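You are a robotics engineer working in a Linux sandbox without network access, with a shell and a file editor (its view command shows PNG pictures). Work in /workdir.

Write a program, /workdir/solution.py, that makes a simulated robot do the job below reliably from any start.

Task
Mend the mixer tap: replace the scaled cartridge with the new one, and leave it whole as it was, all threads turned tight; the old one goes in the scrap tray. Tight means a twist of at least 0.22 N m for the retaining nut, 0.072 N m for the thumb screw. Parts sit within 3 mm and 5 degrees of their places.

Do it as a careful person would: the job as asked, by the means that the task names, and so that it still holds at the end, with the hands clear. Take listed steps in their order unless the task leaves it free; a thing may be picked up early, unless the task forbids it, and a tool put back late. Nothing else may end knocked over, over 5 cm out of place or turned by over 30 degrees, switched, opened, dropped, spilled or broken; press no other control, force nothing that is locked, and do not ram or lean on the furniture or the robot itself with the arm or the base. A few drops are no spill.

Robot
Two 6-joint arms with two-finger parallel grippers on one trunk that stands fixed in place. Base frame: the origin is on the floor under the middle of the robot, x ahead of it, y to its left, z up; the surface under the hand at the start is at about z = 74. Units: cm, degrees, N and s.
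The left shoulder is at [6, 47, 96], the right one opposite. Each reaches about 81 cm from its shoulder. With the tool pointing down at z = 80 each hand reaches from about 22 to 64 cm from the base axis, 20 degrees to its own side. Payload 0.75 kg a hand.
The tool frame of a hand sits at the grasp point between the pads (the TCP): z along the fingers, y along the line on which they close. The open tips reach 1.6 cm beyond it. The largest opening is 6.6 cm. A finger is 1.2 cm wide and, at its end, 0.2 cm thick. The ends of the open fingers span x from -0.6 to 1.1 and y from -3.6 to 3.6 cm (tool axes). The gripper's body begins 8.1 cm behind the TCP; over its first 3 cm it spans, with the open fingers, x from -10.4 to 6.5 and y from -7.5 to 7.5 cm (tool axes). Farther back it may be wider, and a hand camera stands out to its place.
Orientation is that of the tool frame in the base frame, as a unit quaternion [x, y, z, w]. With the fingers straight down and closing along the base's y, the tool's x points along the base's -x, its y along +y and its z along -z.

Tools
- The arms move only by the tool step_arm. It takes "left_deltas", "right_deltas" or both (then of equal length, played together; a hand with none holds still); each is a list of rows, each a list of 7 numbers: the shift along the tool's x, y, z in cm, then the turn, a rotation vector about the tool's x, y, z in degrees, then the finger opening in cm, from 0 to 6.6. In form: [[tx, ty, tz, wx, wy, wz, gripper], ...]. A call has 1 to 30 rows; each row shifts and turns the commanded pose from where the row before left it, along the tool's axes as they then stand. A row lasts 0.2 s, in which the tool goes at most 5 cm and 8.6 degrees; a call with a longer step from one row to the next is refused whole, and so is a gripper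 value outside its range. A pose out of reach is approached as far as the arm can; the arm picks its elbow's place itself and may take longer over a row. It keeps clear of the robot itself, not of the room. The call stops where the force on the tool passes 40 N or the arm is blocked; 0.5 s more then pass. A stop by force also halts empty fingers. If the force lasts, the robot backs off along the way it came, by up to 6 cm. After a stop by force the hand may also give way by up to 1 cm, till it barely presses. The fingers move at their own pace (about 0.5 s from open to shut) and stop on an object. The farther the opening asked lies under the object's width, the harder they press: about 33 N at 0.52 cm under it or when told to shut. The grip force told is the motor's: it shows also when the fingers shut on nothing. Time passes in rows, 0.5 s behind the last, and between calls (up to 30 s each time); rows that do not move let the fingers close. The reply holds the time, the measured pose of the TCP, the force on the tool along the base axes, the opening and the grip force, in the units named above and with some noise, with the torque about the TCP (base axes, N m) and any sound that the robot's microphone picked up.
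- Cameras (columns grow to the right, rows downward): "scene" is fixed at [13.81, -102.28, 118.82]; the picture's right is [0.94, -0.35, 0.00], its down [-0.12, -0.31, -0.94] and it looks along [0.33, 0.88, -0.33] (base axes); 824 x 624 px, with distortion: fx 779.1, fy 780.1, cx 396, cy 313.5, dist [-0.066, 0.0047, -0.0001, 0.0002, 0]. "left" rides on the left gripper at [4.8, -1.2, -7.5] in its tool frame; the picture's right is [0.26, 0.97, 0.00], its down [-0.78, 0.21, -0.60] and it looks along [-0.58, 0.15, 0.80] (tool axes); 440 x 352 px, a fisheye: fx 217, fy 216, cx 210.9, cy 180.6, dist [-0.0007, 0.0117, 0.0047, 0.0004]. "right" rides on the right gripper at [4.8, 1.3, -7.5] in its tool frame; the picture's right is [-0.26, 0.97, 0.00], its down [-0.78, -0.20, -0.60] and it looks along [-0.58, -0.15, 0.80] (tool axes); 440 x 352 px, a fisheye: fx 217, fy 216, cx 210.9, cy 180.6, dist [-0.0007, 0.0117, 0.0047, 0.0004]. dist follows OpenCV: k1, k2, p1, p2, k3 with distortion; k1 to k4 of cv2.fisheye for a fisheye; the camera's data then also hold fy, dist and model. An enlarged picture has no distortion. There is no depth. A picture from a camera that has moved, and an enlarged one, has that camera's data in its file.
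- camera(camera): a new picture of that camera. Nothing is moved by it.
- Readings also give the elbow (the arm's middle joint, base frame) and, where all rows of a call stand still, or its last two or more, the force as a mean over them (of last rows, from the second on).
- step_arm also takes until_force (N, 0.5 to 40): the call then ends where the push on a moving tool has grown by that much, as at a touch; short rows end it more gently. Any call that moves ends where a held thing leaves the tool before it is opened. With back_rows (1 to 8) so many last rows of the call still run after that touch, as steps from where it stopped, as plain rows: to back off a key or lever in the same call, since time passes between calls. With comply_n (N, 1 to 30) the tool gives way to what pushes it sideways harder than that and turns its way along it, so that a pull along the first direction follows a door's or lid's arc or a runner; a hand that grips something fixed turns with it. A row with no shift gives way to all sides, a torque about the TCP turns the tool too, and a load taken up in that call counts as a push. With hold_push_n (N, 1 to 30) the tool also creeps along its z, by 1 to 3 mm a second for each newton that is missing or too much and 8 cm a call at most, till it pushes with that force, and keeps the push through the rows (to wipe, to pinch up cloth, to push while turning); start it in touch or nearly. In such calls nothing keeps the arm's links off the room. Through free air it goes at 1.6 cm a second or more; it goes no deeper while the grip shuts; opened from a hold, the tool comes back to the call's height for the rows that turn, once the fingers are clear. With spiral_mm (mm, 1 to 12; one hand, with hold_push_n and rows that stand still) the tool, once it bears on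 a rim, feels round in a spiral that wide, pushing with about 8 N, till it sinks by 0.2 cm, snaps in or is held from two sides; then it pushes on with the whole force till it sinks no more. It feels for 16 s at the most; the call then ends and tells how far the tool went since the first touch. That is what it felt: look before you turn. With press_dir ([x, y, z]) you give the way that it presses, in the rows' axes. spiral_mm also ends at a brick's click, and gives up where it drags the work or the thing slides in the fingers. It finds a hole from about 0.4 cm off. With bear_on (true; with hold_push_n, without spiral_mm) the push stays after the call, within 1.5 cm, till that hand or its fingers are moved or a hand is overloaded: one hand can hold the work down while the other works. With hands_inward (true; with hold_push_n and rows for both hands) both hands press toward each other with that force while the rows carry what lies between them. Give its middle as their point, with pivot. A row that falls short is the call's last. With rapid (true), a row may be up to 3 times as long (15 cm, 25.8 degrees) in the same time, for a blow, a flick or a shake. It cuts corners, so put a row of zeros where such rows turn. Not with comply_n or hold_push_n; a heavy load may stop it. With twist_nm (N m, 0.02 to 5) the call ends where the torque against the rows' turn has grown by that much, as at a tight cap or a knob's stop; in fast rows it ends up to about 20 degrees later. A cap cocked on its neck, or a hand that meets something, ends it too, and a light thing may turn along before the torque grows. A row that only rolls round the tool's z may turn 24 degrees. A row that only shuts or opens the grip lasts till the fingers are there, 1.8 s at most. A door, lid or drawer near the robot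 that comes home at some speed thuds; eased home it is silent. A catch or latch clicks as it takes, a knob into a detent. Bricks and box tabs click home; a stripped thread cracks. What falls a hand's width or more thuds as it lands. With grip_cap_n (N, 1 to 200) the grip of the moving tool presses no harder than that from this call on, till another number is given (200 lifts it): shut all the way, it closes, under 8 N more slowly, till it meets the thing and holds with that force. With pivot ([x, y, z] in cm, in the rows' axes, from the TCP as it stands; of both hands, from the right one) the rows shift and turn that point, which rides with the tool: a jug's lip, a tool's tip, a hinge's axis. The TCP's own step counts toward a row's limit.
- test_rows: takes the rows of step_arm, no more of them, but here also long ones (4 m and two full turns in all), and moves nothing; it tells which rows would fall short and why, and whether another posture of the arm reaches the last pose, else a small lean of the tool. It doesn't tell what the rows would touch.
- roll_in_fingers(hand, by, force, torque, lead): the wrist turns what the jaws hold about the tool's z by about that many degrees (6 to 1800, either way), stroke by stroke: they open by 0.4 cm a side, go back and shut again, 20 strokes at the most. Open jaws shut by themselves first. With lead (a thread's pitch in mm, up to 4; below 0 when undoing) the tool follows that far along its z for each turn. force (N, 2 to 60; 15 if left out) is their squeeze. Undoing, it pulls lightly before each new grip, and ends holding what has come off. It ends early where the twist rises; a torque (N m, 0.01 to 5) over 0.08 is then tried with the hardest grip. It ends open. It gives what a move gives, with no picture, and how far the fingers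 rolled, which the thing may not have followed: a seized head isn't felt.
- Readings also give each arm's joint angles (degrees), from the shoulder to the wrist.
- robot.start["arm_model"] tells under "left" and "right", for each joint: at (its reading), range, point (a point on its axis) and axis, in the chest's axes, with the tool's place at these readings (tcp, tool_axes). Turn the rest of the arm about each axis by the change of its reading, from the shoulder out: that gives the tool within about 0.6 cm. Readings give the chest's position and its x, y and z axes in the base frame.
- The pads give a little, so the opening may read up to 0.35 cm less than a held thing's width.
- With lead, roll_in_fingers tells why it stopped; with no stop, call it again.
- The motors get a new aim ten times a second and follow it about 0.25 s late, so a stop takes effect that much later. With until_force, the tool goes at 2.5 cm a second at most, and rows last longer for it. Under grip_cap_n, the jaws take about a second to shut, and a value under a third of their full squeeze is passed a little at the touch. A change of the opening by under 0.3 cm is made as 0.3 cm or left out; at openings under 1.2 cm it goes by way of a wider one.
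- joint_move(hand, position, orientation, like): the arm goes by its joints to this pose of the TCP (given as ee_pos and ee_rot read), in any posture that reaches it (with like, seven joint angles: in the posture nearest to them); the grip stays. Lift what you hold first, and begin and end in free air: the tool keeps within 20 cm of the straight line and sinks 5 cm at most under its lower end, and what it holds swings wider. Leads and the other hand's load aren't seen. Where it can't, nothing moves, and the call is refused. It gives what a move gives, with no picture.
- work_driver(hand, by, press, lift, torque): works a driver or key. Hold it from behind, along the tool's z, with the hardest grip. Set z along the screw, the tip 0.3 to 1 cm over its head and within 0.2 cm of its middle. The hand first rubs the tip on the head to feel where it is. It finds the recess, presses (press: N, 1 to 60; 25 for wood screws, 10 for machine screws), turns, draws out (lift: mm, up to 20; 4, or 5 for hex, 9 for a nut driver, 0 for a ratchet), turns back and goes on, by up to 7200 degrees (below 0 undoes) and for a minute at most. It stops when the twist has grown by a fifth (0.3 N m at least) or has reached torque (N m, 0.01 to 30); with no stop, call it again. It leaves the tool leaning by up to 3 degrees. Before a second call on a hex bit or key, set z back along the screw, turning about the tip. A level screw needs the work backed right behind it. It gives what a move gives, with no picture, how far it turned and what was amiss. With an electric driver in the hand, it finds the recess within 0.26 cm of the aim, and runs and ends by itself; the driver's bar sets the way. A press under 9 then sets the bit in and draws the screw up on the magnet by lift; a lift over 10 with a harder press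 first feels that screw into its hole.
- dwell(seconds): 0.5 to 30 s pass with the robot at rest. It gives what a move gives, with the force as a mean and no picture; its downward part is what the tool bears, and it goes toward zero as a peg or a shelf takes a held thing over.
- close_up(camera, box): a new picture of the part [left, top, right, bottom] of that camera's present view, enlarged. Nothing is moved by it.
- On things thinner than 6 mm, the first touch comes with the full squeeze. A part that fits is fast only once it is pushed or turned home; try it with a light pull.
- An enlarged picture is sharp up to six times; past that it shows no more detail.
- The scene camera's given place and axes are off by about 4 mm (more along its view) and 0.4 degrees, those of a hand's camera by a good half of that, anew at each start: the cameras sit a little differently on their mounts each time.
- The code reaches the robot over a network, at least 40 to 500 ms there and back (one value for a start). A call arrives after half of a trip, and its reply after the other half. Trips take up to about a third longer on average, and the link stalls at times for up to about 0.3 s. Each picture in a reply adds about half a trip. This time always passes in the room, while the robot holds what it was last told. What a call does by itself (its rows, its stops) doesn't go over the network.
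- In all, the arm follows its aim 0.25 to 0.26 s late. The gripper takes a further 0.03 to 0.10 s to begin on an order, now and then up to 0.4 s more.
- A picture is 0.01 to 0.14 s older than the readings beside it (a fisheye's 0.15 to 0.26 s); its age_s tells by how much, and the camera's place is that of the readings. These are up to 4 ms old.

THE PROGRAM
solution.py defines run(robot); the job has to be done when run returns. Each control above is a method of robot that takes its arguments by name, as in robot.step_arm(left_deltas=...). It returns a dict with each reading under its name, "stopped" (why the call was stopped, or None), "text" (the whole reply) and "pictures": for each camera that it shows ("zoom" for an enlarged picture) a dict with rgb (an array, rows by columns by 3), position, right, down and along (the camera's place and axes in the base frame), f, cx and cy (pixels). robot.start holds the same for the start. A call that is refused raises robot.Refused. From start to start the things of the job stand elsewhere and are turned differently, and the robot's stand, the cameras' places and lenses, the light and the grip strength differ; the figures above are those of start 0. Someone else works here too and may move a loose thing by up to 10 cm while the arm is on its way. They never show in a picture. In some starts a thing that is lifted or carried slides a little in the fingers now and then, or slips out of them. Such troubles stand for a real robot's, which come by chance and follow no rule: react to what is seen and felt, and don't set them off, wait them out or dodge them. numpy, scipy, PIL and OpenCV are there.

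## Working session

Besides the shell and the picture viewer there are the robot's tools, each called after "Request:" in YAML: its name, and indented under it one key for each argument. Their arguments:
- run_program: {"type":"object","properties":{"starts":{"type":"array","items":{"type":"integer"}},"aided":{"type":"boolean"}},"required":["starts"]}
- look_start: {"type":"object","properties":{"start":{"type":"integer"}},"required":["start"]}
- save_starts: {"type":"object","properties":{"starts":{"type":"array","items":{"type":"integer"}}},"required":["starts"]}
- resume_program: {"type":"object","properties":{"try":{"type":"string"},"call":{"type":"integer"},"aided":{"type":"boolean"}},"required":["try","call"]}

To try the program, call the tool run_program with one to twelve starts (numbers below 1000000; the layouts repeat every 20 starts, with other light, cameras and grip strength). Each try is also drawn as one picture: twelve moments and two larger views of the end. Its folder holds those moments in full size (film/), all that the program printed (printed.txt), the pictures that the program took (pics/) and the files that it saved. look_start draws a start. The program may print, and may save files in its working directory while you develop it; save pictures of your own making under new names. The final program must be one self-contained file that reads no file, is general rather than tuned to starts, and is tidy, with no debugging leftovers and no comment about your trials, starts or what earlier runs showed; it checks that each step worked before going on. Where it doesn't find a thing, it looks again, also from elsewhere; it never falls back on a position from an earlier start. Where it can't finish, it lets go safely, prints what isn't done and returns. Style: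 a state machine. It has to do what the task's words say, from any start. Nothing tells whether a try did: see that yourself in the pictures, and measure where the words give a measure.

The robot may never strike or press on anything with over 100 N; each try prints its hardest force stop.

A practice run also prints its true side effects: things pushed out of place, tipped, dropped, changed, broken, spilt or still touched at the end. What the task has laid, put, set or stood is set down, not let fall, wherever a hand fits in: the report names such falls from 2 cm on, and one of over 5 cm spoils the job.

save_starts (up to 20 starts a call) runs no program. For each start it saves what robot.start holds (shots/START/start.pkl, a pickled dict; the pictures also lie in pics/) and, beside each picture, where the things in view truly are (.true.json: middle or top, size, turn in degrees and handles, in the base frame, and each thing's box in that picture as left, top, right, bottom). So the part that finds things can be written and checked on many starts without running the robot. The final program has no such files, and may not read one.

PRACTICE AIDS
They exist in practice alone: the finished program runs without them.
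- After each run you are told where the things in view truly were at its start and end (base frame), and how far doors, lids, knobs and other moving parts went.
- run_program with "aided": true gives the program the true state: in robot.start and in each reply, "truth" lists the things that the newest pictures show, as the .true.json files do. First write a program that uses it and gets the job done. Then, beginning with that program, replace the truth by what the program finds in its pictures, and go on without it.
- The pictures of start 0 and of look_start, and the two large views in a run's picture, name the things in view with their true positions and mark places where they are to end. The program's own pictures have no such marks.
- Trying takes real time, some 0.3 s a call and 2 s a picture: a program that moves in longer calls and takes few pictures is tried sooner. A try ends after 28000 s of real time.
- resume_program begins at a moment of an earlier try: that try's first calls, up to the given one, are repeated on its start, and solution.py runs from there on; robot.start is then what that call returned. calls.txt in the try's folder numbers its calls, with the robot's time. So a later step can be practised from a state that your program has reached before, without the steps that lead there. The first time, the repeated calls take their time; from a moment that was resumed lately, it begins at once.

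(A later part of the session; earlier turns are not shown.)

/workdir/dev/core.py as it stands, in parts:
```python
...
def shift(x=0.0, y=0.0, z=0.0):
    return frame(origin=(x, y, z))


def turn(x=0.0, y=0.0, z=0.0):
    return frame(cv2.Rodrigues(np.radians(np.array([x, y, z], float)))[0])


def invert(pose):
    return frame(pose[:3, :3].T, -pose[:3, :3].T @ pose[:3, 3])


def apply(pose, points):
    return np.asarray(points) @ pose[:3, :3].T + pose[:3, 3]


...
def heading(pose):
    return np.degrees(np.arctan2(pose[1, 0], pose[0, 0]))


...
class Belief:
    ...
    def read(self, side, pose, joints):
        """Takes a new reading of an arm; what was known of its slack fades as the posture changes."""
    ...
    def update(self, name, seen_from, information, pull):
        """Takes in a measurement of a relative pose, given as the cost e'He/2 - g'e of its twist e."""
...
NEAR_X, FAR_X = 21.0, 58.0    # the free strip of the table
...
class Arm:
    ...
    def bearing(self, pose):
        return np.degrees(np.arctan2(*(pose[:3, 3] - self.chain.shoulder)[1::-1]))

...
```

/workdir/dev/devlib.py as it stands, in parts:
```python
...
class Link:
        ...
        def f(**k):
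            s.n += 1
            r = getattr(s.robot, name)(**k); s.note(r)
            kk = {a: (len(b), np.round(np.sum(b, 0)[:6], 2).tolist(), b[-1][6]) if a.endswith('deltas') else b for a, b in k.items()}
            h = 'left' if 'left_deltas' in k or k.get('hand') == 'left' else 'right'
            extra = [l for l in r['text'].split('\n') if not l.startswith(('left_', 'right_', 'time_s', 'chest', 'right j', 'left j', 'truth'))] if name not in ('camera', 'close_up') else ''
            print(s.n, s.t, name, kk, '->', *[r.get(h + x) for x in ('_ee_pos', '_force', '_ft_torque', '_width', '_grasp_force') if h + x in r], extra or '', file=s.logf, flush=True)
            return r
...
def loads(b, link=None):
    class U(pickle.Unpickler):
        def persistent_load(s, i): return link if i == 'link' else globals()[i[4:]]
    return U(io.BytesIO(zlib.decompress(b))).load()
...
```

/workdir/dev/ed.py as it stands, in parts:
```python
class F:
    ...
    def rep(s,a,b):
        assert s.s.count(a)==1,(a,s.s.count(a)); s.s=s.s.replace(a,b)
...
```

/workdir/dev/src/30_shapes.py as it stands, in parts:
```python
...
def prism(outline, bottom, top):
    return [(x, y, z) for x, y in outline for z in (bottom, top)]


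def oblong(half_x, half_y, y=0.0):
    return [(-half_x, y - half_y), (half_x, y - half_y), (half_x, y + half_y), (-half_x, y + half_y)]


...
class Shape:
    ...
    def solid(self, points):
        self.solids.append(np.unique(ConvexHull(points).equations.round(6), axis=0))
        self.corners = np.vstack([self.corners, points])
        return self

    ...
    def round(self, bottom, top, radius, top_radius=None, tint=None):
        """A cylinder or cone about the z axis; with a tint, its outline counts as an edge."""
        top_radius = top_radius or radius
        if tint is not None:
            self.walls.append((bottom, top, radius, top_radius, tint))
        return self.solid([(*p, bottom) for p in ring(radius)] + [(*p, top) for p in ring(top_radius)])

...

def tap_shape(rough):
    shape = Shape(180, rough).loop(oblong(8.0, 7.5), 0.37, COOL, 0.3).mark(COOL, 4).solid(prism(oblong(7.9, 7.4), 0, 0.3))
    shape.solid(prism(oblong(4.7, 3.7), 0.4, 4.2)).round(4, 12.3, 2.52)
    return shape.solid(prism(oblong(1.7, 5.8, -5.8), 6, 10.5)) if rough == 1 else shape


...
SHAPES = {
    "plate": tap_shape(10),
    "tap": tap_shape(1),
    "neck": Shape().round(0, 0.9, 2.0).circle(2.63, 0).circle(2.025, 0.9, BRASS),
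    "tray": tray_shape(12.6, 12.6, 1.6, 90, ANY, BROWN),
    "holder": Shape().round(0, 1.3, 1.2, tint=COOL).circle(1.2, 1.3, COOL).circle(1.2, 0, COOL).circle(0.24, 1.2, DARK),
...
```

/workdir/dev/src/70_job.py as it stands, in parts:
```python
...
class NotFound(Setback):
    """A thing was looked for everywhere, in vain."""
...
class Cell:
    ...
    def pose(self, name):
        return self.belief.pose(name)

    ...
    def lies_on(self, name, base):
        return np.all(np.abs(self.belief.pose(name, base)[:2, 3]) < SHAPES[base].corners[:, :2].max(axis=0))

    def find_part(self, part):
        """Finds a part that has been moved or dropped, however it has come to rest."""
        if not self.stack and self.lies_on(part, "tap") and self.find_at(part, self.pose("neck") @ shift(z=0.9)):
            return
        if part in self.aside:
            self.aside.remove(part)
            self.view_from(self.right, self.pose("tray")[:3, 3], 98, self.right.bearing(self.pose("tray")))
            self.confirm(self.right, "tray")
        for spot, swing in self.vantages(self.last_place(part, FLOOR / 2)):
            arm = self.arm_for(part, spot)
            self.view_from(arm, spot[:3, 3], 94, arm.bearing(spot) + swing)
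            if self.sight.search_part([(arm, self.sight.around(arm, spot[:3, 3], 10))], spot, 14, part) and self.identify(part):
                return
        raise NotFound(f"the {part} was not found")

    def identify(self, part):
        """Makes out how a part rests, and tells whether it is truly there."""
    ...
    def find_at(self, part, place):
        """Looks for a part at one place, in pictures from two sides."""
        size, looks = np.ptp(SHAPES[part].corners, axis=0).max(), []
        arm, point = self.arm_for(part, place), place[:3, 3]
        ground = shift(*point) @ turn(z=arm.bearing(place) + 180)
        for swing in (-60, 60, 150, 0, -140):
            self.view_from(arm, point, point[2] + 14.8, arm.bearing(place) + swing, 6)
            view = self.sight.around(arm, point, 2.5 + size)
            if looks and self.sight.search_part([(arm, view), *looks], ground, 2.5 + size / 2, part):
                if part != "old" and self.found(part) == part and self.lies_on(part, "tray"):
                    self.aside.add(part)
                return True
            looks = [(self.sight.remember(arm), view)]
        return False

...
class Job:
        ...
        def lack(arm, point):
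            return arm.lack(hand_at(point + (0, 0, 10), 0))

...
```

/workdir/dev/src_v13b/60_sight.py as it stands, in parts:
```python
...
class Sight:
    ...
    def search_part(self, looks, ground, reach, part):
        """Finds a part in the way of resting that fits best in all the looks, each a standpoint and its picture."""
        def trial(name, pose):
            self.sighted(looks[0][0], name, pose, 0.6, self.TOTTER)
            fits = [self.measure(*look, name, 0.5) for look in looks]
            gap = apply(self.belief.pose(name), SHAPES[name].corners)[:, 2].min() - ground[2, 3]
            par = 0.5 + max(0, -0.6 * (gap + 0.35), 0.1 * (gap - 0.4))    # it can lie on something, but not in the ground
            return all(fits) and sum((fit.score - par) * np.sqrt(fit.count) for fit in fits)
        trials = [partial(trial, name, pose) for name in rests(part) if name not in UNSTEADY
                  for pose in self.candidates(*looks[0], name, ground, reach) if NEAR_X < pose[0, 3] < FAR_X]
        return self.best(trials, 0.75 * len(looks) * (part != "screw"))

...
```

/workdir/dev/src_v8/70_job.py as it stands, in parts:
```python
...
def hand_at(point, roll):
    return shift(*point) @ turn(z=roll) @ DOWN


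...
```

```bash
cd /workdir/dev; cat src/40_vision.py; sed -n 1,110p src/30_shapes.py
```

```text
# ---------------------------------------------------------------- pictures

class View:
    """One picture, and the lens that it was taken through."""

    def __init__(self, picture):
        self.rgb = picture["rgb"]
        self.light = self.rgb.astype(np.float32) + 12
        self.size = np.array(self.rgb.shape[1::-1])
        self.focus = np.array([picture["f"], picture.get("fy", picture["f"])])
        self.centre = np.array([picture["cx"], picture["cy"]])
        self.fisheye = picture.get("model") == "fisheye"
        self.dist = np.array(picture.get("dist", np.zeros(5)), float)
        axes = np.array([picture["right"], picture["down"], picture["along"]]).T
        self.pose = frame(Rotation.from_matrix(axes).as_matrix(), picture["position"])

    def project(self, points):
        k = self.dist
        if self.fisheye:
            radius = np.linalg.norm(points[..., :2], axis=-1, keepdims=True) + 1e-9
            angle = np.arctan2(radius, points[..., 2:])
            flat = points[..., :2] / radius * angle * np.polyval([*k[::-1], 1], np.minimum(angle, 1.4) ** 2)
        else:
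            flat = points[..., :2] / np.maximum(points[..., 2:], 1e-2)
            flat = flat * np.polyval([k[1], k[0], 1], np.minimum(np.sum(flat ** 2, axis=-1, keepdims=True), 1))
        return flat * self.focus + self.centre

    def inside(self, pixels, border=3):
        return np.all((pixels > border) & (pixels < self.size - 1 - border), axis=-1)

    def sample(self, pixels, image):
        return cv2.remap(image, pixels.astype(np.float32), None, cv2.INTER_LINEAR, borderMode=cv2.BORDER_REPLICATE)

    def slopes(self, blur):
        """The picture, blurred by about so many pixels, and its slopes to the right and downward."""
        smooth = cv2.GaussianBlur(self.light, (0, 0), blur)
        return smooth, *(cv2.Sobel(smooth, -1, x, 1 - x, ksize=1, scale=blur / 2) for x in (1, 0))

    def edginess(self, pixels, normal, tint, blur, close=False):
        """How much each of a row of pixels per edge point looks like that edge.

        Slopes count against the brightness at each pixel, or for a `close` row against its mean, which is exacter.
        """
        level, by_x, by_y = (self.sample(pixels, image) for image in self.slopes(blur))
        level = level.mean(axis=1, keepdims=True) if close else level
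        nx, ny = normal.T[:, :, None, None].astype(np.float32)
        across, along = (by_x * nx + by_y * ny) / level, (by_y * nx - by_x * ny) / level
        tinted = -np.einsum("npc,nc->np", across, tint) - np.abs(np.einsum("npc,nc->np", along, tint))
        plain = np.subtract(*(np.sqrt(np.einsum("npc,npc->np", slope, slope)) for slope in (across, along))) / 1.7
        return np.where(tint.any(axis=1)[:, None], tinted, plain)

    def candidates(self, shape, ground, reach, headings, blockers):
        """The likeliest poses of a shape within `reach` of the origin of the frame `ground`, standing on its xy plane."""
        size = np.linalg.norm(shape.corners[:, :2], axis=1).max()
        step = float(np.clip(size / 12, 0.15, 0.8))
        shades = np.log(self.slopes(1.0)[0])
        for other, pose in blockers:
            shades[self.covered(other, pose, ground @ shift(z=0.6))] = np.nan
        shades[[0, -1]] = shades[:, [0, -1]] = np.nan
        rim = int(size / step) + 3
        ticks = step * np.arange(-int(reach / step) - rim, int(reach / step) + rim + 1)
        grid = np.stack(np.meshgrid(ticks, ticks, 0.0, indexing="ij"), axis=-1)[:, :, 0]

        @cache
        def slopes(level):
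            plan = self.sample(self.project(apply(ground @ shift(z=level), grid)), shades)
            return [np.roll(plan, -1, axis) - np.roll(plan, 1, axis) for axis in (0, 1)]

        @cache
        def response(level, facing, *tint):
            """How much each place looks like an edge at that height whose outside is `facing` that way."""
            (by_x, by_y), (cos, sin) = slopes(level), np.float32(turn(z=facing)[:2, 0])
            across, along = by_x * cos + by_y * sin, by_y * cos - by_x * sin
            plain = np.subtract(*(np.linalg.norm(slope, axis=-1) for slope in (across, along))) / 0.12
            return cv2.patchNaNs(np.tanh(across @ np.float32(tint) / -0.2 if any(tint) else plain), 0)
        spots = grid[rim:-rim, rim:-rim, :2]
        scores = np.zeros((len(headings), *spots.shape[:2]), np.float32)
        for score, angle in zip(scores, headings):
            marks = shape.marks(invert(ground @ turn(z=angle))[:3, 3])
            marks = marks[::max(1, len(marks) // 40)]
            cells = np.round(apply(turn(z=angle), marks[:, :3])[:, :2] / step).astype(int) + rim
            for mark, facing, (i, j) in zip(marks, np.degrees(np.arctan2(marks[:, 7], marks[:, 6])) + angle, cells):
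                plan = response(round(mark[2] * 2) / 2, round(facing / 15) % 24 * 15, *mark[9:])
                score += plan[i:i + len(spots), j:j + len(spots)] / len(marks)
        scores[:, np.linalg.norm(spots, axis=-1) > reach] = 0
        poses = []
        for _ in range(8):
            angle, *spot = best = np.unravel_index(scores.argmax(), scores.shape)
            if scores[best] > 0.2:
                poses.append(shift(*spots[tuple(spot)]) @ turn(z=headings[angle]))
            turned = np.abs(wrap(headings - headings[angle], shape.period or 360))[:, None, None]
            scores[np.linalg.norm(spots - spots[tuple(spot)], axis=-1) + turned * size / 100 < 6 * step] = 0
        return poses

    def covered(self, shape, pose, ground):
        """In which pixels a shape hides the xy plane of `ground`."""
        small = np.stack(np.meshgrid(*(np.arange(0, size, 4.0) for size in self.size)), axis=-1)
        flat = ((small - self.centre) / self.focus).reshape(-1, 2)
        angle = np.linalg.norm(flat, axis=1, keepdims=True) + 1e-9
        rays = np.c_[flat / angle * np.sin(angle), np.cos(angle)] if self.fisheye else np.c_[flat, np.ones(len(flat))]
        points = rays * (ground[:3, 3] @ ground[:3, 2]) / np.minimum(rays @ ground[:3, 2:3], -0.1)
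        mask = shape.hides(apply(invert(pose), points), invert(pose)[:3, 3], 0.2).reshape(small.shape[:2])
        return cv2.resize(mask.astype(np.uint8), tuple(self.size), interpolation=cv2.INTER_NEAREST) > 0

    def box_for(self, points):
        """The part of this fisheye's view whose enlargement just holds the points."""
        flat = np.clip(points[:, :2] / np.maximum(points[:, 2:], 1e-2), -1.1, 1.1)
        middle, half = (flat.max(axis=0) + flat.min(axis=0)) / 2, np.ptp(flat, axis=0).max() / 2
        want = np.r_[middle - half, middle + half]
        aim = want.copy()
        for _ in range(12):
            sides = self.project(np.array([[aim[0], middle[1], 1], [middle[0], aim[1], 1],
                                           [aim[2], middle[1], 1], [middle[0], aim[3], 1]]))
            box = np.clip(sides[range(4), [0, 1, 0, 1]], 0, np.tile(self.size, 2))
            corners = (box[[[0, 1], [2, 1], [2, 3], [0, 3]]] - self.centre) / self.focus
            got = cv2.fisheye.undistortPoints(corners[:, None], np.eye(3), self.dist)[:, 0]
            aim = np.clip(aim + 0.6 * (want - np.r_[got.min(axis=0), got.max(axis=0)]), -1.2, 1.2)
        return [int(value) for value in np.round(box)]


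class Fit:
    """Lays a shape's edges onto those in a picture, starting from a pose in the camera's frame and its covariance."""
    CONTRAST = 0.03
    BIAS = np.array([0.015, 0.015, 0.03, 0.3, 0.3, 0.1])

    def __init__(self, view, shape, pose, covariance, blockers):
        self.view, self.shape, self.pose, self.blockers = view, shape, pose, blockers
        ray = np.r_[0.004 * invert(pose)[:3, 3], 0, 0, 0]
        self.bias = (np.diag(self.BIAS ** 2) + np.outer(ray, ray)) * shape.rough ** 2
        self.prior = covariance + self.bias
        self.twist = np.zeros(6)
        self.share, self.count, self.surprise = 0.0, 0, 0.0
        if self.search():
            for reach in (4.0, 2.5, 2.0):
                self.refine(reach)

    def trace(self):
        """The visible edge points at the present twist: pixel, outward normal, tint and motion per twist."""
        pose = self.pose @ from_twist(self.twist)
        eye = invert(pose)[:3, 3]
        rows = self.shape.edges(eye)
        seen = apply(pose, rows[:, :3])
        shown = ~self.shape.hides(rows[:, :3], eye, -0.03) & (seen[:, 2] > 1) & self.view.inside(self.view.project(seen))
        for shape, other in self.blockers:
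            shown &= ~shape.hides(apply(invert(other), seen), invert(other)[:3, 3], 0.06)
        rows = rows[shown]

        def pixels(points, twist=np.zeros(6)):
            return self.view.project(apply(pose @ from_twist(twist), points))
        at = pixels(rows[:, :3])
        along = pixels(rows[:, :3] + 0.01 * rows[:, 3:6]) - at
        normal = along[:, ::-1] * [1, -1] / (np.linalg.norm(along, axis=1, keepdims=True) + 1e-12)
        normal *= np.sign(np.sum(normal * (pixels(rows[:, :3] + 0.01 * rows[:, 6:9]) - at), axis=1, keepdims=True))
        motion = np.stack([(pixels(rows[:, :3], 0.01 * unit) - at) / 0.01 for unit in np.eye(6)], axis=-1)
        return at, normal, rows[:, 9:], motion

    def search(self):
        """Narrows a cloud of twists down on the best-looking ones, from blurred edges to sharp ones."""
        random = np.random.default_rng(0)
        cloud, stiffness = 2.0 * self.prior, np.linalg.inv(self.prior)
        for _ in range(8):
            at, normal, tint, motion = (part[::1 + len(part) // 120] for part in self.trace())
            if len(at) < 12:
                return False
            across = np.einsum("ni,nij->nj", normal, motion)
            scatter = np.sqrt(np.mean(np.sum(across @ cloud * across, axis=1)))
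            if scatter < 1.0:
                break
            steps = random.multivariate_normal(np.zeros(6), cloud, 800)
            look = self.view.edginess(at[:, None] + steps @ motion.transpose(0, 2, 1), normal, tint, max(1.0, scatter / 4))
            twists = self.twist + steps
            score = 100 * np.tanh(look / (2 * self.CONTRAST)).mean(axis=0) - np.sum(twists @ stiffness * twists, axis=1) / 2
            best = twists[np.argsort(score)[-30:]]
            self.twist, cloud = best.mean(axis=0), 1.5 * np.cov(best.T) + 0.05 * cloud
        return True

    def refine(self, reach):
        at, normal, tint, motion = self.trace()
        if len(at) < 12:
            self.share, self.count = 0.0, 0
            return
        steps = np.arange(-reach - 0.5, reach + 0.6, 0.5)
        look = self.view.edginess(at[:, None] + normal[:, None] * steps[:, None], normal, tint, 1.0, close=True)
        before, here, after = look[:, :-2], look[:, 1:-1], look[:, 2:]
        peaks = np.where((here >= before) & (here >= after), here * (1 - 0.6 * (steps[1:-1] / reach) ** 2), -1)
        pick = np.arange(len(at)), peaks.argmax(axis=1)
        found = (peaks[pick] > 0) & (here[pick] > self.CONTRAST / 2)
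        bend = np.minimum(before[pick] - 2 * here[pick] + after[pick], -1e-9)
        across = np.einsum("ni,nij->nj", normal, motion)
        offset = steps[1:-1][pick[1]] + 0.25 * np.clip((before[pick] - after[pick]) / bend, -2, 2) + across @ self.twist
        for _ in range(4):
            miss = offset - across @ self.twist
            weight = found * np.tanh(here[pick] / self.CONTRAST) / (1 + (miss / (reach / 3)) ** 2) * min(1.0, 100 / len(at))
            information, pull = across.T * weight @ across, across.T @ (weight * offset)
            self.twist = np.linalg.solve(information + np.linalg.inv(self.prior), pull)
        soften = np.linalg.inv(np.eye(6) + information @ self.bias)
        self.information, self.pull = soften @ information, soften @ pull
        self.good = found & (np.abs(miss) < max(1.2, 0.025 * self.view.focus[0] / self.pose[2, 3]))
        self.share, self.count = self.good.mean(), len(at)
        self.surprise = np.sqrt(self.twist @ np.linalg.solve(self.prior, self.twist))

    @property
    def score(self):
        return self.share - self.surprise ** 2 / 200

    def evidence(self, covariance):
        """The log likelihood of this fit, if the pose that it started from was as unsure as `covariance`."""
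        mixed = np.eye(6) + self.information @ covariance
        return (self.pull @ covariance @ np.linalg.solve(mixed, self.pull) - np.linalg.slogdet(mixed)[1]) / 2

# ---------------------------------------------------------------- shapes

ANY = (0.0, 0.0, 0.0)
COOL = (-1.0, 0.0, 1.0)
RED = (1.0, -1.0, 0.0)
BRASS = (0.5, 0.5, -1.0)
YELLOW = (0.0, 1.0, -1.0)
BROWN = (1.5, -2.3, 0.5)
DARK = (-0.33, -0.33, -0.33)


def prism(outline, bottom, top):
    return [(x, y, z) for x, y in outline for z in (bottom, top)]


def oblong(half_x, half_y, y=0.0):
    return [(-half_x, y - half_y), (half_x, y - half_y), (half_x, y + half_y), (-half_x, y + half_y)]


def ring(radius, count=24):
    angles = np.arange(count) * 2 * np.pi / count
    return radius * np.c_[np.cos(angles), np.sin(angles)]


def tinted(rows, tint):
    """Edge points, with that tint for those of unknown look."""
    return np.c_[rows[:, :9], np.where(rows[:, 9:].any(axis=1)[:, None], rows[:, 9:], tint)]


class Shape:
    """The edges that a thing shows and the convex solids that it hides others with, in its own frame.

    An edge point is a row of place, direction, outward side and tint: the mix of log colours in which the
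    inside is stronger than the outside, or ANY for an edge of unknown look. The thing looks the same after a
    turn by `period` degrees (0: after any turn), and is told from what it stands on by its marked edges.
    A `rough` shape is so many times less exact than the others.
    """
    rest = np.eye(4)    # where the frame of the upright thing lies in this one

    def __init__(self, period=0, rough=1.0):
        self.period, self.rough = period, rough
        self.rows, self.marked, self.walls, self.solids, self.corners = [], [], [], [], np.zeros((0, 3))

    def solid(self, points):
        self.solids.append(np.unique(ConvexHull(points).equations.round(6), axis=0))
        self.corners = np.vstack([self.corners, points])
        return self

    def mark(self, tint, last=1):
        """Marks the edges that were added last."""
        self.marked += [tinted(rows, tint) for rows in self.rows[-last:]]
        return self

    def marks(self, eye):
        return np.vstack(self.marked)

    def line(self, a, b, outward, tint=ANY, step=0.2):
        self.rows.append(self.segment(a, b, outward, tint, step))
        return self

    @staticmethod
    def segment(a, b, outward, tint, step):
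        a, b = np.array(a, float), np.array(b, float)
        count = max(2, int(norm(b - a) / step))
        along = (np.arange(count)[:, None] + 1) / (count + 1)
        return np.c_[a + (b - a) * along, np.tile(np.r_[(b - a) / norm(b - a), outward, tint], (count, 1))]

    def loop(self, outline, z, tint=ANY, step=0.2, corner=0.0):
        for a, b in zip(np.array(outline), np.roll(outline, -1, axis=0)):
            x, y = along = (b - a) / norm(b - a)
            self.line((*(a + corner * along), z), (*(b - corner * along), z), (y, -x, 0), tint, step)
        return self

    def circle(self, radius, z, tint=ANY, centre=(0, 0), face=0):
        unit = ring(1.0, int(np.clip(radius * 30, 16, 60)))
        zero = np.zeros(len(unit))
        self.rows.append(np.c_[centre + radius * unit, zero + z, -unit[:, 1], unit[:, 0], zero, unit, zero + face,
                               np.tile(tint, (len(unit), 1))])
        return self

    def round(self, bottom, top, radius, top_radius=None, tint=None):
        """A cylinder or cone about the z axis; with a tint, its outline counts as an edge."""
        top_radius = top_radius or radius
        if tint is not None:
            self.walls.append((bottom, top, radius, top_radius, tint))
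        return self.solid([(*p, bottom) for p in ring(radius)] + [(*p, top) for p in ring(top_radius)])

    def edges(self, eye):
        rows = list(self.rows)
        for bottom, top, radius, top_radius, tint in self.walls:
            reach = radius + (top_radius - radius) * (eye[2] - bottom) / (top - bottom)
            if abs(reach) < norm(eye[:2]):
                for side in (-1, 1):
                    angle = np.arctan2(eye[1], eye[0]) + side * np.arccos(reach / norm(eye[:2]))
                    out = np.array([np.cos(angle), np.sin(angle)])
                    rows.append(self.segment((*out * radius, bottom), (*out * top_radius, top), (*out, 0), tint, 0.15))
        return np.vstack(rows)

    def distance(self, points, most=4.0):
        points = points[np.all((points > self.corners.min(axis=0) - most) & (points < self.corners.max(axis=0) + most), axis=1)]
        return min((points @ planes[:, :3].T + planes[:, 3]).max(axis=1).min(initial=most) for planes in self.solids)

    def hides(self, points, eye, margin):
        hidden = np.zeros(len(points), bool)
        for planes in self.solids:
            height = points @ planes[:, :3].T + planes[:, 3] - margin
            rate = (eye - points) @ planes[:, :3].T + 1e-12
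            crossing = -height / rate
            enter = np.where(rate < 0, crossing, 0).max(axis=1)
```

```bash
cd /workdir/runs; for s in 212 192 213 214; do echo == $s; grep -n "DROP\|SETBACK\|STATE" 041_start$s/log.txt | tail -8 | cut -c1-330; ls 041_start$s/state_* | tail -5; ls 041_start$s | grep -v "pkl\|jpg\|state_"; done; grep -l "DROP" 039*/log.txt 040*/log.txt
```

```text
== 212
415:[421 907s] !! SETBACK the old was not found | truth {}
416:[421 907s] == STATE recover [] 138 MB 01:57:44
418:[429 920s] == STATE resume [] 138 MB 01:57:56
419:[429 920s] == STATE retrieve [] 138 MB 01:57:56
465:[475 1076s] !! SETBACK the old was not found | truth {}
466:[475 1076s] == STATE recover [] 138 MB 02:01:00
468:[482 1089s] == STATE resume [] 138 MB 02:01:08
469:[482 1089s] == STATE give_up [] 138 MB 02:01:08
041_start212/state_429_resume.bin
041_start212/state_429_retrieve.bin
041_start212/state_475_recover.bin
041_start212/state_482_give_up.bin
041_start212/state_482_resume.bin
calls.txt
calls_log.txt
film
film.png
log.txt
pics
printed.txt
solution.py
== 192
401:[409 973s] !! SETBACK the old was not found | truth {}
402:[409 973s] == STATE recover [] 138 MB 01:58:15
404:[415 986s] == STATE resume [] 138 MB 01:58:25
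405:[415 986s] == STATE retrieve [] 138 MB 01:58:25
451:[462 1149s] !! SETBACK the old was not found | truth {}
452:[462 1149s] == STATE recover [] 138 MB 02:01:28
454:[469 1164s] == STATE resume [] 138 MB 02:01:38
455:[469 1164s] == STATE give_up [] 138 MB 02:01:38
041_start192/state_415_resume.bin
041_start192/state_415_retrieve.bin
041_start192/state_462_recover.bin
041_start192/state_469_give_up.bin
041_start192/state_469_resume.bin
calls.txt
calls_log.txt
film
film.png
log.txt
pics
printed.txt
solution.py
== 213
409:[440 847s] !! SETBACK the old was not found | truth {}
410:[440 847s] == STATE recover [] 138 MB 01:56:51
412:[447 859s] == STATE resume [] 138 MB 01:57:00
413:[447 859s] == STATE retrieve [] 138 MB 01:57:00
448:[490 977s] !! SETBACK the old was not found | truth {}
449:[490 977s] == STATE recover [] 138 MB 01:59:40
451:[498 990s] == STATE resume [] 138 MB 01:59:51
452:[498 990s] == STATE give_up [] 138 MB 01:59:51
041_start213/state_447_resume.bin
041_start213/state_447_retrieve.bin
041_start213/state_490_recover.bin
041_start213/state_498_give_up.bin
041_start213/state_498_resume.bin
calls.txt
calls_log.txt
film
film.png
log.txt
pics
printed.txt
solution.py
== 214
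374:[401 827s] !! SETBACK the old was not found | truth {}
375:[401 827s] == STATE recover [] 138 MB 01:56:17
377:[409 838s] == STATE resume [] 138 MB 01:56:24
378:[409 838s] == STATE retrieve [] 138 MB 01:56:24
411:[446 960s] !! SETBACK the old was not found | truth {}
412:[446 960s] == STATE recover [] 138 MB 01:58:53
414:[453 970s] == STATE resume [] 138 MB 01:59:00
415:[453 970s] == STATE give_up [] 138 MB 01:59:00
041_start214/state_409_resume.bin
041_start214/state_409_retrieve.bin
041_start214/state_446_recover.bin
041_start214/state_453_give_up.bin
041_start214/state_453_resume.bin
calls.txt
calls_log.txt
film
film.png
log.txt
pics
printed.txt
solution.py
039_start132/log.txt
039_start66/log.txt
040_start209/log.txt
040_start210/log.txt
040_start211/log.txt
040_start212/log.txt
040_start213/log.txt
040_start66/log.txt
```

```bash
cd /workdir/runs; for s in 041_start212 041_start192 041_start213 041_start214; do echo == $s; grep -n -A3 "DROP" $s/log.txt | cut -c1-260; ls $s/state_*retrieve* | head -1; done; for s in 039_start132 039_start66 040_start209 040_start210 040_start211 040_start212 040_start213 040_start66; do echo == $s; grep  "DROP" $s/log.txt | cut -c1-200; cat $s/printed.txt | head -8 | cut -c1-200; done; cat /workdir/dev/off.py; sed -n 225,265p /workdir/dev/src/30_shapes.py
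```

```text
== 041_start212
261:[261 409s] ** DROP ('old', 'hand_over', 'travel', 1, 0.2) p[32.22 -6.55 95.64] F[-4.3 -7.8 -0.6] Tz -0.01 q6 119.6 w 0.0 24.0 dropped on purpose 
262-[261 409s] !! SETBACK the old left the fingers | truth {}
263-[261 409s] == STATE recover [] 138 MB 01:47:59
264-[267 417s]   creep 0.6 10 -> True p[32.25 -6.6  96.24] F[ 4.4  7.1 -1.4] Tz 0.0 q6 119.5 w 1.6 0.1  
041_start212/state_269_retrieve.bin
== 041_start192
256:[251 465s] ** DROP ('old', 'hand_over', 'travel', 1, 0.2) p[32.95 -9.67 96.69] F[-2.8 -3.5 -1.5] Tz -0.02 q6 118.0 w 0.0 23.1 dropped on purpose 
257-[251 465s] !! SETBACK the old left the fingers | truth {}
258-[251 465s] == STATE recover [] 138 MB 01:48:28
259-[253 468s]   creep 0.6 10 -> True p[33.1  -9.53 97.31] F[-1.5 -4.3 -1.9] Tz 0.03 q6 118.2 w 1.6 0.0  
041_start192/state_255_retrieve.bin
== 041_start213
285:[289 454s] ** DROP ('old', 'scrap', 'travel', 1, 0.5) p[36.65 14.32 95.85] F[ 6.2 -4.9  0.2] Tz 0.01 q6 6.3 w 0.0 23.6 dropped on purpose 
286-[289 454s] !! SETBACK the old left the fingers | truth {}
287-[289 454s] == STATE recover [] 138 MB 01:48:51
288-[293 458s]   creep 0.6 10 -> True p[36.57 14.38 96.42] F[ 0.8 -1.3 -3.7] Tz -0.01 q6 6.4 w 1.6 0.0  
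041_start213/state_294_retrieve.bin
== 041_start214
259:[272 424s] ** DROP ('old', 'hand_over', 'travel', 1, 0.2) p[26.03 -6.37 96.5 ] F[5.2 7.5 1. ] Tz 0.0 q6 120.7 w 0.0 23.6 dropped on purpose 
260-[272 424s] !! SETBACK the old left the fingers | truth {}
261-[272 424s] == STATE recover [] 138 MB 01:48:34
262-[274 426s]   creep 0.6 10 -> True p[26.   -6.37 97.1 ] F[ 4.1  7.  -0.4] Tz -0.01 q6 120.8 w 1.58 0.0  
041_start214/state_276_retrieve.bin
== 039_start132
[248 450s] ** DROP ('old', 'hand_over', 'travel', 1, 0.6) p[29.94  1.13 90.54] F[-2.  -2.7  0.4] Tz 0.01 q6 121.6 w 0.0 19.7 dropped on purpose 
hand_over: the old left the fingers
end 299 []
== 039_start66
[277 426s] ** DROP ('old', 'scrap', 'travel', 2, 0.3) p[33.7  20.31 86.44] F[-0.4  0.7  2.3] Tz 0.01 q6 -0.5 w 0.0 21.7 dropped on purpose 
scrap: the old left the fingers
end 296 []
== 040_start209
[289 486s] ** DROP ('old', 'scrap', 'travel', 1, 0.85) p[38.79 25.62 92.13] F[ 0.2 -0.8  3.2] Tz -0.02 q6 1.9 w 0.0 24.5 dropped on purpose 
scrap: the old left the fingers
end 340 []
== 040_start210
[290 516s] ** DROP ('old', 'scrap', 'travel', 1, 0.7) p[40.75 19.83 92.78] F[-5.9  4.  -1.2] Tz 0.0 q6 -2.3 w 0.0 24.7 dropped on purpose 
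put_aside: the dome left the fingers
scrap: the old left the fingers
end 342 []
== 040_start211
[248 416s] ** DROP ('old', 'hand_over', 'travel', 1, 0.35) p[35.32 -9.41 95.61] F[-3.8 -4.5  0. ] Tz 0.01 q6 92.5 w 0.0 21.8 dropped on purpose 
hand_over: the old left the fingers
end 328 []
== 040_start212
[252 410s] ** DROP ('old', 'hand_over', 'travel', 1, 0.2) p[33.27 -9.48 95.65] F[-4.5 -5.9 -2.5] Tz -0.02 q6 117.9 w 0.0 24.2 dropped on purpose 
hand_over: the old left the fingers
retrieve: the old was not found
retrieve: the old was not found
retrieve: the old was not found
retrieve: the old was not found
Not done: the old cartridge is not in the scrap tray; not fitted: new, nut, dome, lever, screw, cover
end 475 []
== 040_start213
[318 503s] ** DROP ('old', 'scrap', 'travel', 1, 0.5) p[35.11 13.93 95.66] F[ 7.2 -6.9  0.6] Tz -0.05 q6 7.0 w 0.0 23.4 dropped on purpose heard: thud
take_off: the nut left the fingers
scrap: the old left the fingers
retrieve: the old was not found
retrieve: the old was not found
retrieve: the old was not found
retrieve: the old was not found
Not done: the old cartridge is not in the scrap tray; not fitted: new, nut, dome, lever, screw, cover
end 537 []
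== 040_start66
[281 442s] ** DROP ('old', 'scrap', 'travel', 2, 0.3) p[33.73 20.01 86.5 ] F[0.8 0.6 2.9] Tz 0.04 q6 0.7 w 0.0 22.7 dropped on purpose 
scrap: the old left the fingers
end 326 []
import glob,os
STATE=''
exec(open('/workdir/dev/core.py').read()); exec(open('/workdir/dev/devlib.py').read())
def load(p):
    f=[x for x in glob.glob('/workdir/runs/'+p) if x.endswith('.pkl')]; assert len(f)==1,(p,f)
    return loads(open(f[0],'rb').read())
def grid(ims,cols,out='/tmp/m.jpg',size=None):
    if size: ims=[cv2.resize(i,(size,int(size*i.shape[0]/i.shape[1])),interpolation=cv2.INTER_AREA) for i in ims]
    h=max(i.shape[0] for i in ims); w=max(i.shape[1] for i in ims); rows=-(-len(ims)//cols)
    M=np.zeros((rows*h,cols*w,3),np.uint8)
    for k,i in enumerate(ims): M[k//cols*h:k//cols*h+i.shape[0],k%cols*w:k%cols*w+i.shape[1]]=i
    cv2.imwrite(out,M)
def rect(view,pose,z,half,n=560,c=(0,0),step=.5):
    """top view of plane z of a frame (pose in camera frame)"""
    u=(np.arange(n)+.5)/n*2*half-half; X,Y=np.meshgrid(u+c[0],-u+c[1]); P=np.stack([X,Y,X*0+z],-1)
    im=np.ascontiguousarray(view.sample(view.project(apply(pose,P)),view.rgb)[:,:,::-1])
    im=(255*(im/255)**.7).astype(np.uint8)
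    for g in np.arange(-12,12,step):
        for h in np.arange(-12,12,step):
            a,b=(g-c[0]+half)/2/half*n,(half-h+c[1])/2/half*n
            if 0<a<n and 0<b<n: cv2.circle(im,(int(a),int(b)),2 if g==0 or h==0 else 1,(0,255,0) if g%1==0 and h%1==0 else (255,0,255),-1)
    return im
def adjust(make,p0,items,free,iters=6,show=True,extra=None):
    """items: (view, pose in cam, cov, blockers)"""
    p=dict(p0); poses=[it[1] for it in items]; fits=[]
    for it in range(iters):
        n=len(free); H=np.diag([1/.15**2]*n); g=-H@np.array([p[k]-p0[k] for k in free]); fits=[]
        for v,M,C,bl in items:
            f=Fit(v,make(**p),M,C,bl); fits.append(f)
            if f.share<.3: continue
            pose=M@from_twist(f.twist); eye=invert(pose)[:3,3]; rows=make(**p).edges(eye); at,normal,tint,motion=f.trace()
            allp=v.project(apply(pose,rows[:,:3])); idx=np.array([np.argmin(np.abs(allp-a).sum(1)) for a in at])
            steps=np.arange(-3,3.1,.25); look=v.edginess(at[:,None]+normal[:,None]*steps[:,None],normal,tint,1.0,True)
            k=look.argmax(1); r=steps[k]; w=np.tanh(np.maximum(look.max(1),0)/.03)*(k>0)*(k<len(steps)-1)/(1+r**2)*min(1,100/len(at))
            J=[]
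            for key in free:
                r2=make(**{**p,key:p[key]+1e-4}).edges(eye)
                J.append(((v.project(apply(pose,r2[idx,:3]))-at)*normal).sum(1)/1e-4 if len(r2)==len(rows) else 0*r)
            J=np.array(J).T; A=np.einsum('ni,nij->nj',normal,motion); S=np.linalg.inv(f.prior)
            Haa=A.T*w@A+S; Hap=A.T*w@J; ga=A.T@(w*r)-S@f.twist
            H+=J.T*w@J-Hap.T@np.linalg.solve(Haa,Hap); g+=J.T@(w*r)-Hap.T@np.linalg.solve(Haa,ga)
        d=np.linalg.solve(H,g)
        for k,x in zip(free,d): p[k]+=x*1.3
    print({k:(round(float(p[k]),3),round(float(s),3)) for k,s in zip(free,np.sqrt(np.diag(np.linalg.inv(H))))})
    for f in fits: print('  n',f.count,'share %.2f'%f.share,f.count and 'sur %.1f'%f.surprise,f.twist)
    return p,[overlay(it[0],[f],1) for it,f in zip(items,fits)]
    return shape


WHOLE_NUT = skirt(2.03, 2.33, 1.55, BRASS).round(1.3, 1.55, 2.2).circle(1.27, 1.3).circle(1.27, 1.55)
WHOLE_DOME = skirt(2.45, 2.63, 1.65, ANY).round(2.55, 2.65, 2.13).circle(1.32, 2.6).circle(2.13, 2.52, face=1)
WHOLE_COVER = skirt(0.86, 1.18, 1.28, ANY).round(1.05, 1.38, 1.0).circle(0.84, 1.05)

TABLE_Z = 74.0
NEAR_X, FAR_X = 21.0, 58.0    # the free strip of the table
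FLOOR = 0.4

SHAPES = {
    "plate": tap_shape(10),
    "tap": tap_shape(1),
    "neck": Shape().round(0, 0.9, 2.0).circle(2.63, 0).circle(2.025, 0.9, BRASS),
    "tray": tray_shape(12.6, 12.6, 1.6, 90, ANY, BROWN),
    "holder": Shape().round(0, 1.3, 1.2, tint=COOL).circle(1.2, 1.3, COOL).circle(1.2, 0, COOL).circle(0.24, 1.2, DARK),
    "scrap": tray_shape(7.5, 6, 3, 180, RED, RED),
    "cover": Shape().round(0, 1.28, 1.195, 1.165, ANY).circle(1.165, 1.28).mark(COOL).circle(1.195, 0),
    "screw": Shape().round(0, 0.77, 0.79, tint=BRASS).circle(0.79, 0.77).mark(BRASS).circle(0.69, 0.9),
    "lever": lever_shape(),
    "dome": (Shape().round(0, 1.65, 2.64).round(1.65, 2.52, 2.64, 2.13)
             .circle(2.64, 1.65).circle(2.13, 2.52).mark(COOL).circle(1.32, 2.7)),
    "nut": Shape().round(0, 1.6, 2.33).circle(2.33, 1.6).mark(BRASS).circle(1.27, 1.6).mark(DARK),
    "old": cartridge_shape(ANY, YELLOW),
    "new": cartridge_shape(COOL, COOL),
    "old on its side": Tipped(whole_cartridge(ANY), 90, 4.5, YELLOW),
    "new on its side": Tipped(whole_cartridge(COOL), 90, 4.5, ANY),
    "nut on edge": Tipped(WHOLE_NUT, 90, 0.8, BRASS),
    "nut on its head": Tipped(WHOLE_NUT, 180, 0, BRASS),
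    "dome on edge": Tipped(WHOLE_DOME, 90, 0.9, COOL),
    "dome on its head": Tipped(WHOLE_DOME, 180, 0, COOL),
    "cover on edge": Tipped(WHOLE_COVER, 90, 0.75, DARK),
    "cover on its head": Tipped(WHOLE_COVER, 180, 0, COOL),
    "lever on end": Tipped(whole_lever(), 90, 1.1, COOL),
    "lever on its back": Tipped(whole_lever(), 177, 1.1, COOL),
    "screw on its tip": Tipped(whole_screw(), 0, 0.5, BRASS),
    "screw aslant": Tipped(whole_screw(), 58, 0.5, BRASS),
    "screw on its side": Tipped(whole_screw(), 90, 0.5, BRASS),
    "screw on its head": Tipped(whole_screw(), 180, 0.5, BRASS),
}
```

```bash
cd /workdir/dev; rm -rf src_v14; cp -r src src_v14; python3 - <<'E'
from ed import F
with F('src/70_job.py') as f:
    f.rep('''        if not self.stack and self.lies_on(part, "tap") and self.find_at(part, self.pose("neck") @ shift(z=0.9)):
            return
''','')
    f.rep('''                return
        raise NotFound(f"the {part} was not found")
''','''                return
        if not any(self.find_at(part, self.pose("tap") @ perch) for perch in [RIM] * (not self.stack) + [SPOUT]):
            raise NotFound(f"the {part} was not found")
''')
    f.rep('''        ground = shift(*point) @ turn(z=arm.bearing(place) + 180)
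''','''        ground = place @ turn(z=arm.bearing(place) + 180 - heading(place))
''')
with F('src/60_sight.py') as f:
    f.rep('''gap = apply(self.belief.pose(name), SHAPES[name].corners)[:, 2].min() - ground[2, 3]''',
          '''gap = apply(invert(ground) @ self.belief.pose(name), SHAPES[name].corners)[:, 2].min()''')
with F('src/30_shapes.py') as f:
    f.rep('''def tap_shape(rough):''','''RIM, SPOUT = shift(z=13.3), shift(0, -7, 9.95) @ turn(x=-7.7)    # the tops of the open tap, where a dropped part can stay


def tap_shape(rough):''')
    f.rep('''    return shape.solid(prism(oblong(1.7, 5.8, -5.8), 6, 10.5)) if rough == 1 else shape''',
          '''    return shape.solid(apply(SPOUT, prism(oblong(1.7, 5.9, 1.2), -3.5, 0))) if rough == 1 else shape''')
E
cd /workdir; python3 dev/build.py; cd dev; python3 - <<'E'
exec(open('/workdir/dev/off.py').read())
print(apply(SPOUT, prism(oblong(1.7, 5.9, 1.2), -3.5, 0)).round(2))
n,tr,J,name=loads(open('/workdir/runs/041_start214/state_276_retrieve.bin','rb').read())
for a in (J.cell.right,J.cell.left):
    for x in (17,19.5,22):
        print(a.side,x,[round(a.lack(hand_at((x,y,76.5),0)),1) for y in (-30,-20,-12,-6,0,6,12)])
E
ls /workdir/runs/041_start214/pics | tail -3; tail -30 /workdir/runs/041_start214/calls_log.txt | cut -c1-200 | head -5
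```

```text
[[ -1.7  -12.13   7.11]
 [ -1.7  -11.66  10.58]
 [  1.7  -12.13   7.11]
 [  1.7  -11.66  10.58]
 [  1.7   -0.43   5.53]
 [  1.7    0.04   9.  ]
 [ -1.7   -0.43   5.53]
 [ -1.7    0.04   9.  ]]
right 17 [-38.9, -30.1, -22.6, -16.8, -11.0, -5.1, 0.7]
right 19.5 [-37.5, -29.0, -21.7, -16.1, -10.4, -4.6, 1.3]
right 22 [-35.8, -27.8, -20.7, -15.2, -9.6, -3.9, 1.9]
left 17 [18.6, 8.7, 0.8, -5.1, -10.9, -16.7, -22.5]
left 19.5 [19.0, 9.1, 1.3, -4.5, -10.3, -16.0, -21.7]
left 22 [19.4, 9.7, 1.9, -3.8, -9.5, -15.2, -20.7]
497_zoom.png
500_zoom.json
500_zoom.png
428 898.5 close_up {'camera': 'right', 'box': [127, 7, 288, 161]} -> 
429 902.1 step_arm {'left_deltas': (3, [-0.46, -0.28, 0.83, -1.32, 1.25, 0.65], 6.6)} -> [29.94, 35.57, 103.67] [-2.0, 1.8, -0.2] [0.05, 0.19, -0.03] 6.6 0.1 
430 905.2 step_arm {'right_deltas': (12, [-5.25, -0.88, -0.39, -0.63, 0.18, -63.37], 6.6)} -> [32.45, -18.1, 93.9] [-4.3, -5.0, -0.9] [0.19, -0.17, -0.03] 6.57 0.1 
431 905.2 close_up {'camera': 'right', 'box': [130, 7, 293, 165]} -> 
432 910.4 step_arm {'left_deltas': (3, [0.19, 0.04, -0.8, 0.95, -1.69, -0.68], 6.6)} -> [29.93, 35.52, 104.24] [3.7, -1.3, 2.2] [0.1, 0.24, -0.01] 6.6 0.1 <string>:34: DeprecationWarning: Pickle, copy, and deepcopy support will be removed from itertools in Python 3.14.
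```

```bash
cd /workdir/dev; python3 - <<'E'
from ed import F
with F('src/60_sight.py') as f:
    f.rep('''if NEAR_X < pose[0, 3] < FAR_X]''','''if NEAR_X - 4 < pose[0, 3] < FAR_X]''')
E
cat > plan.py <<'E'
S = "state == 'fetch'"
PLANS = {k: ([('old', 'hand_over', 'travel', 1, 0.2)], S) for k in (212, 192, 214, 200, 201, 202, 203)}
PLANS.update({k: ([('old', 'hand_over', 'travel', 1, 0.05)], S) for k in (204, 205)})
PLANS[213] = ([('old', 'scrap', 'travel', 1, 0.5)], S)
E
python3 chk.py; ./mk.sh
```

```text
long lines []
```

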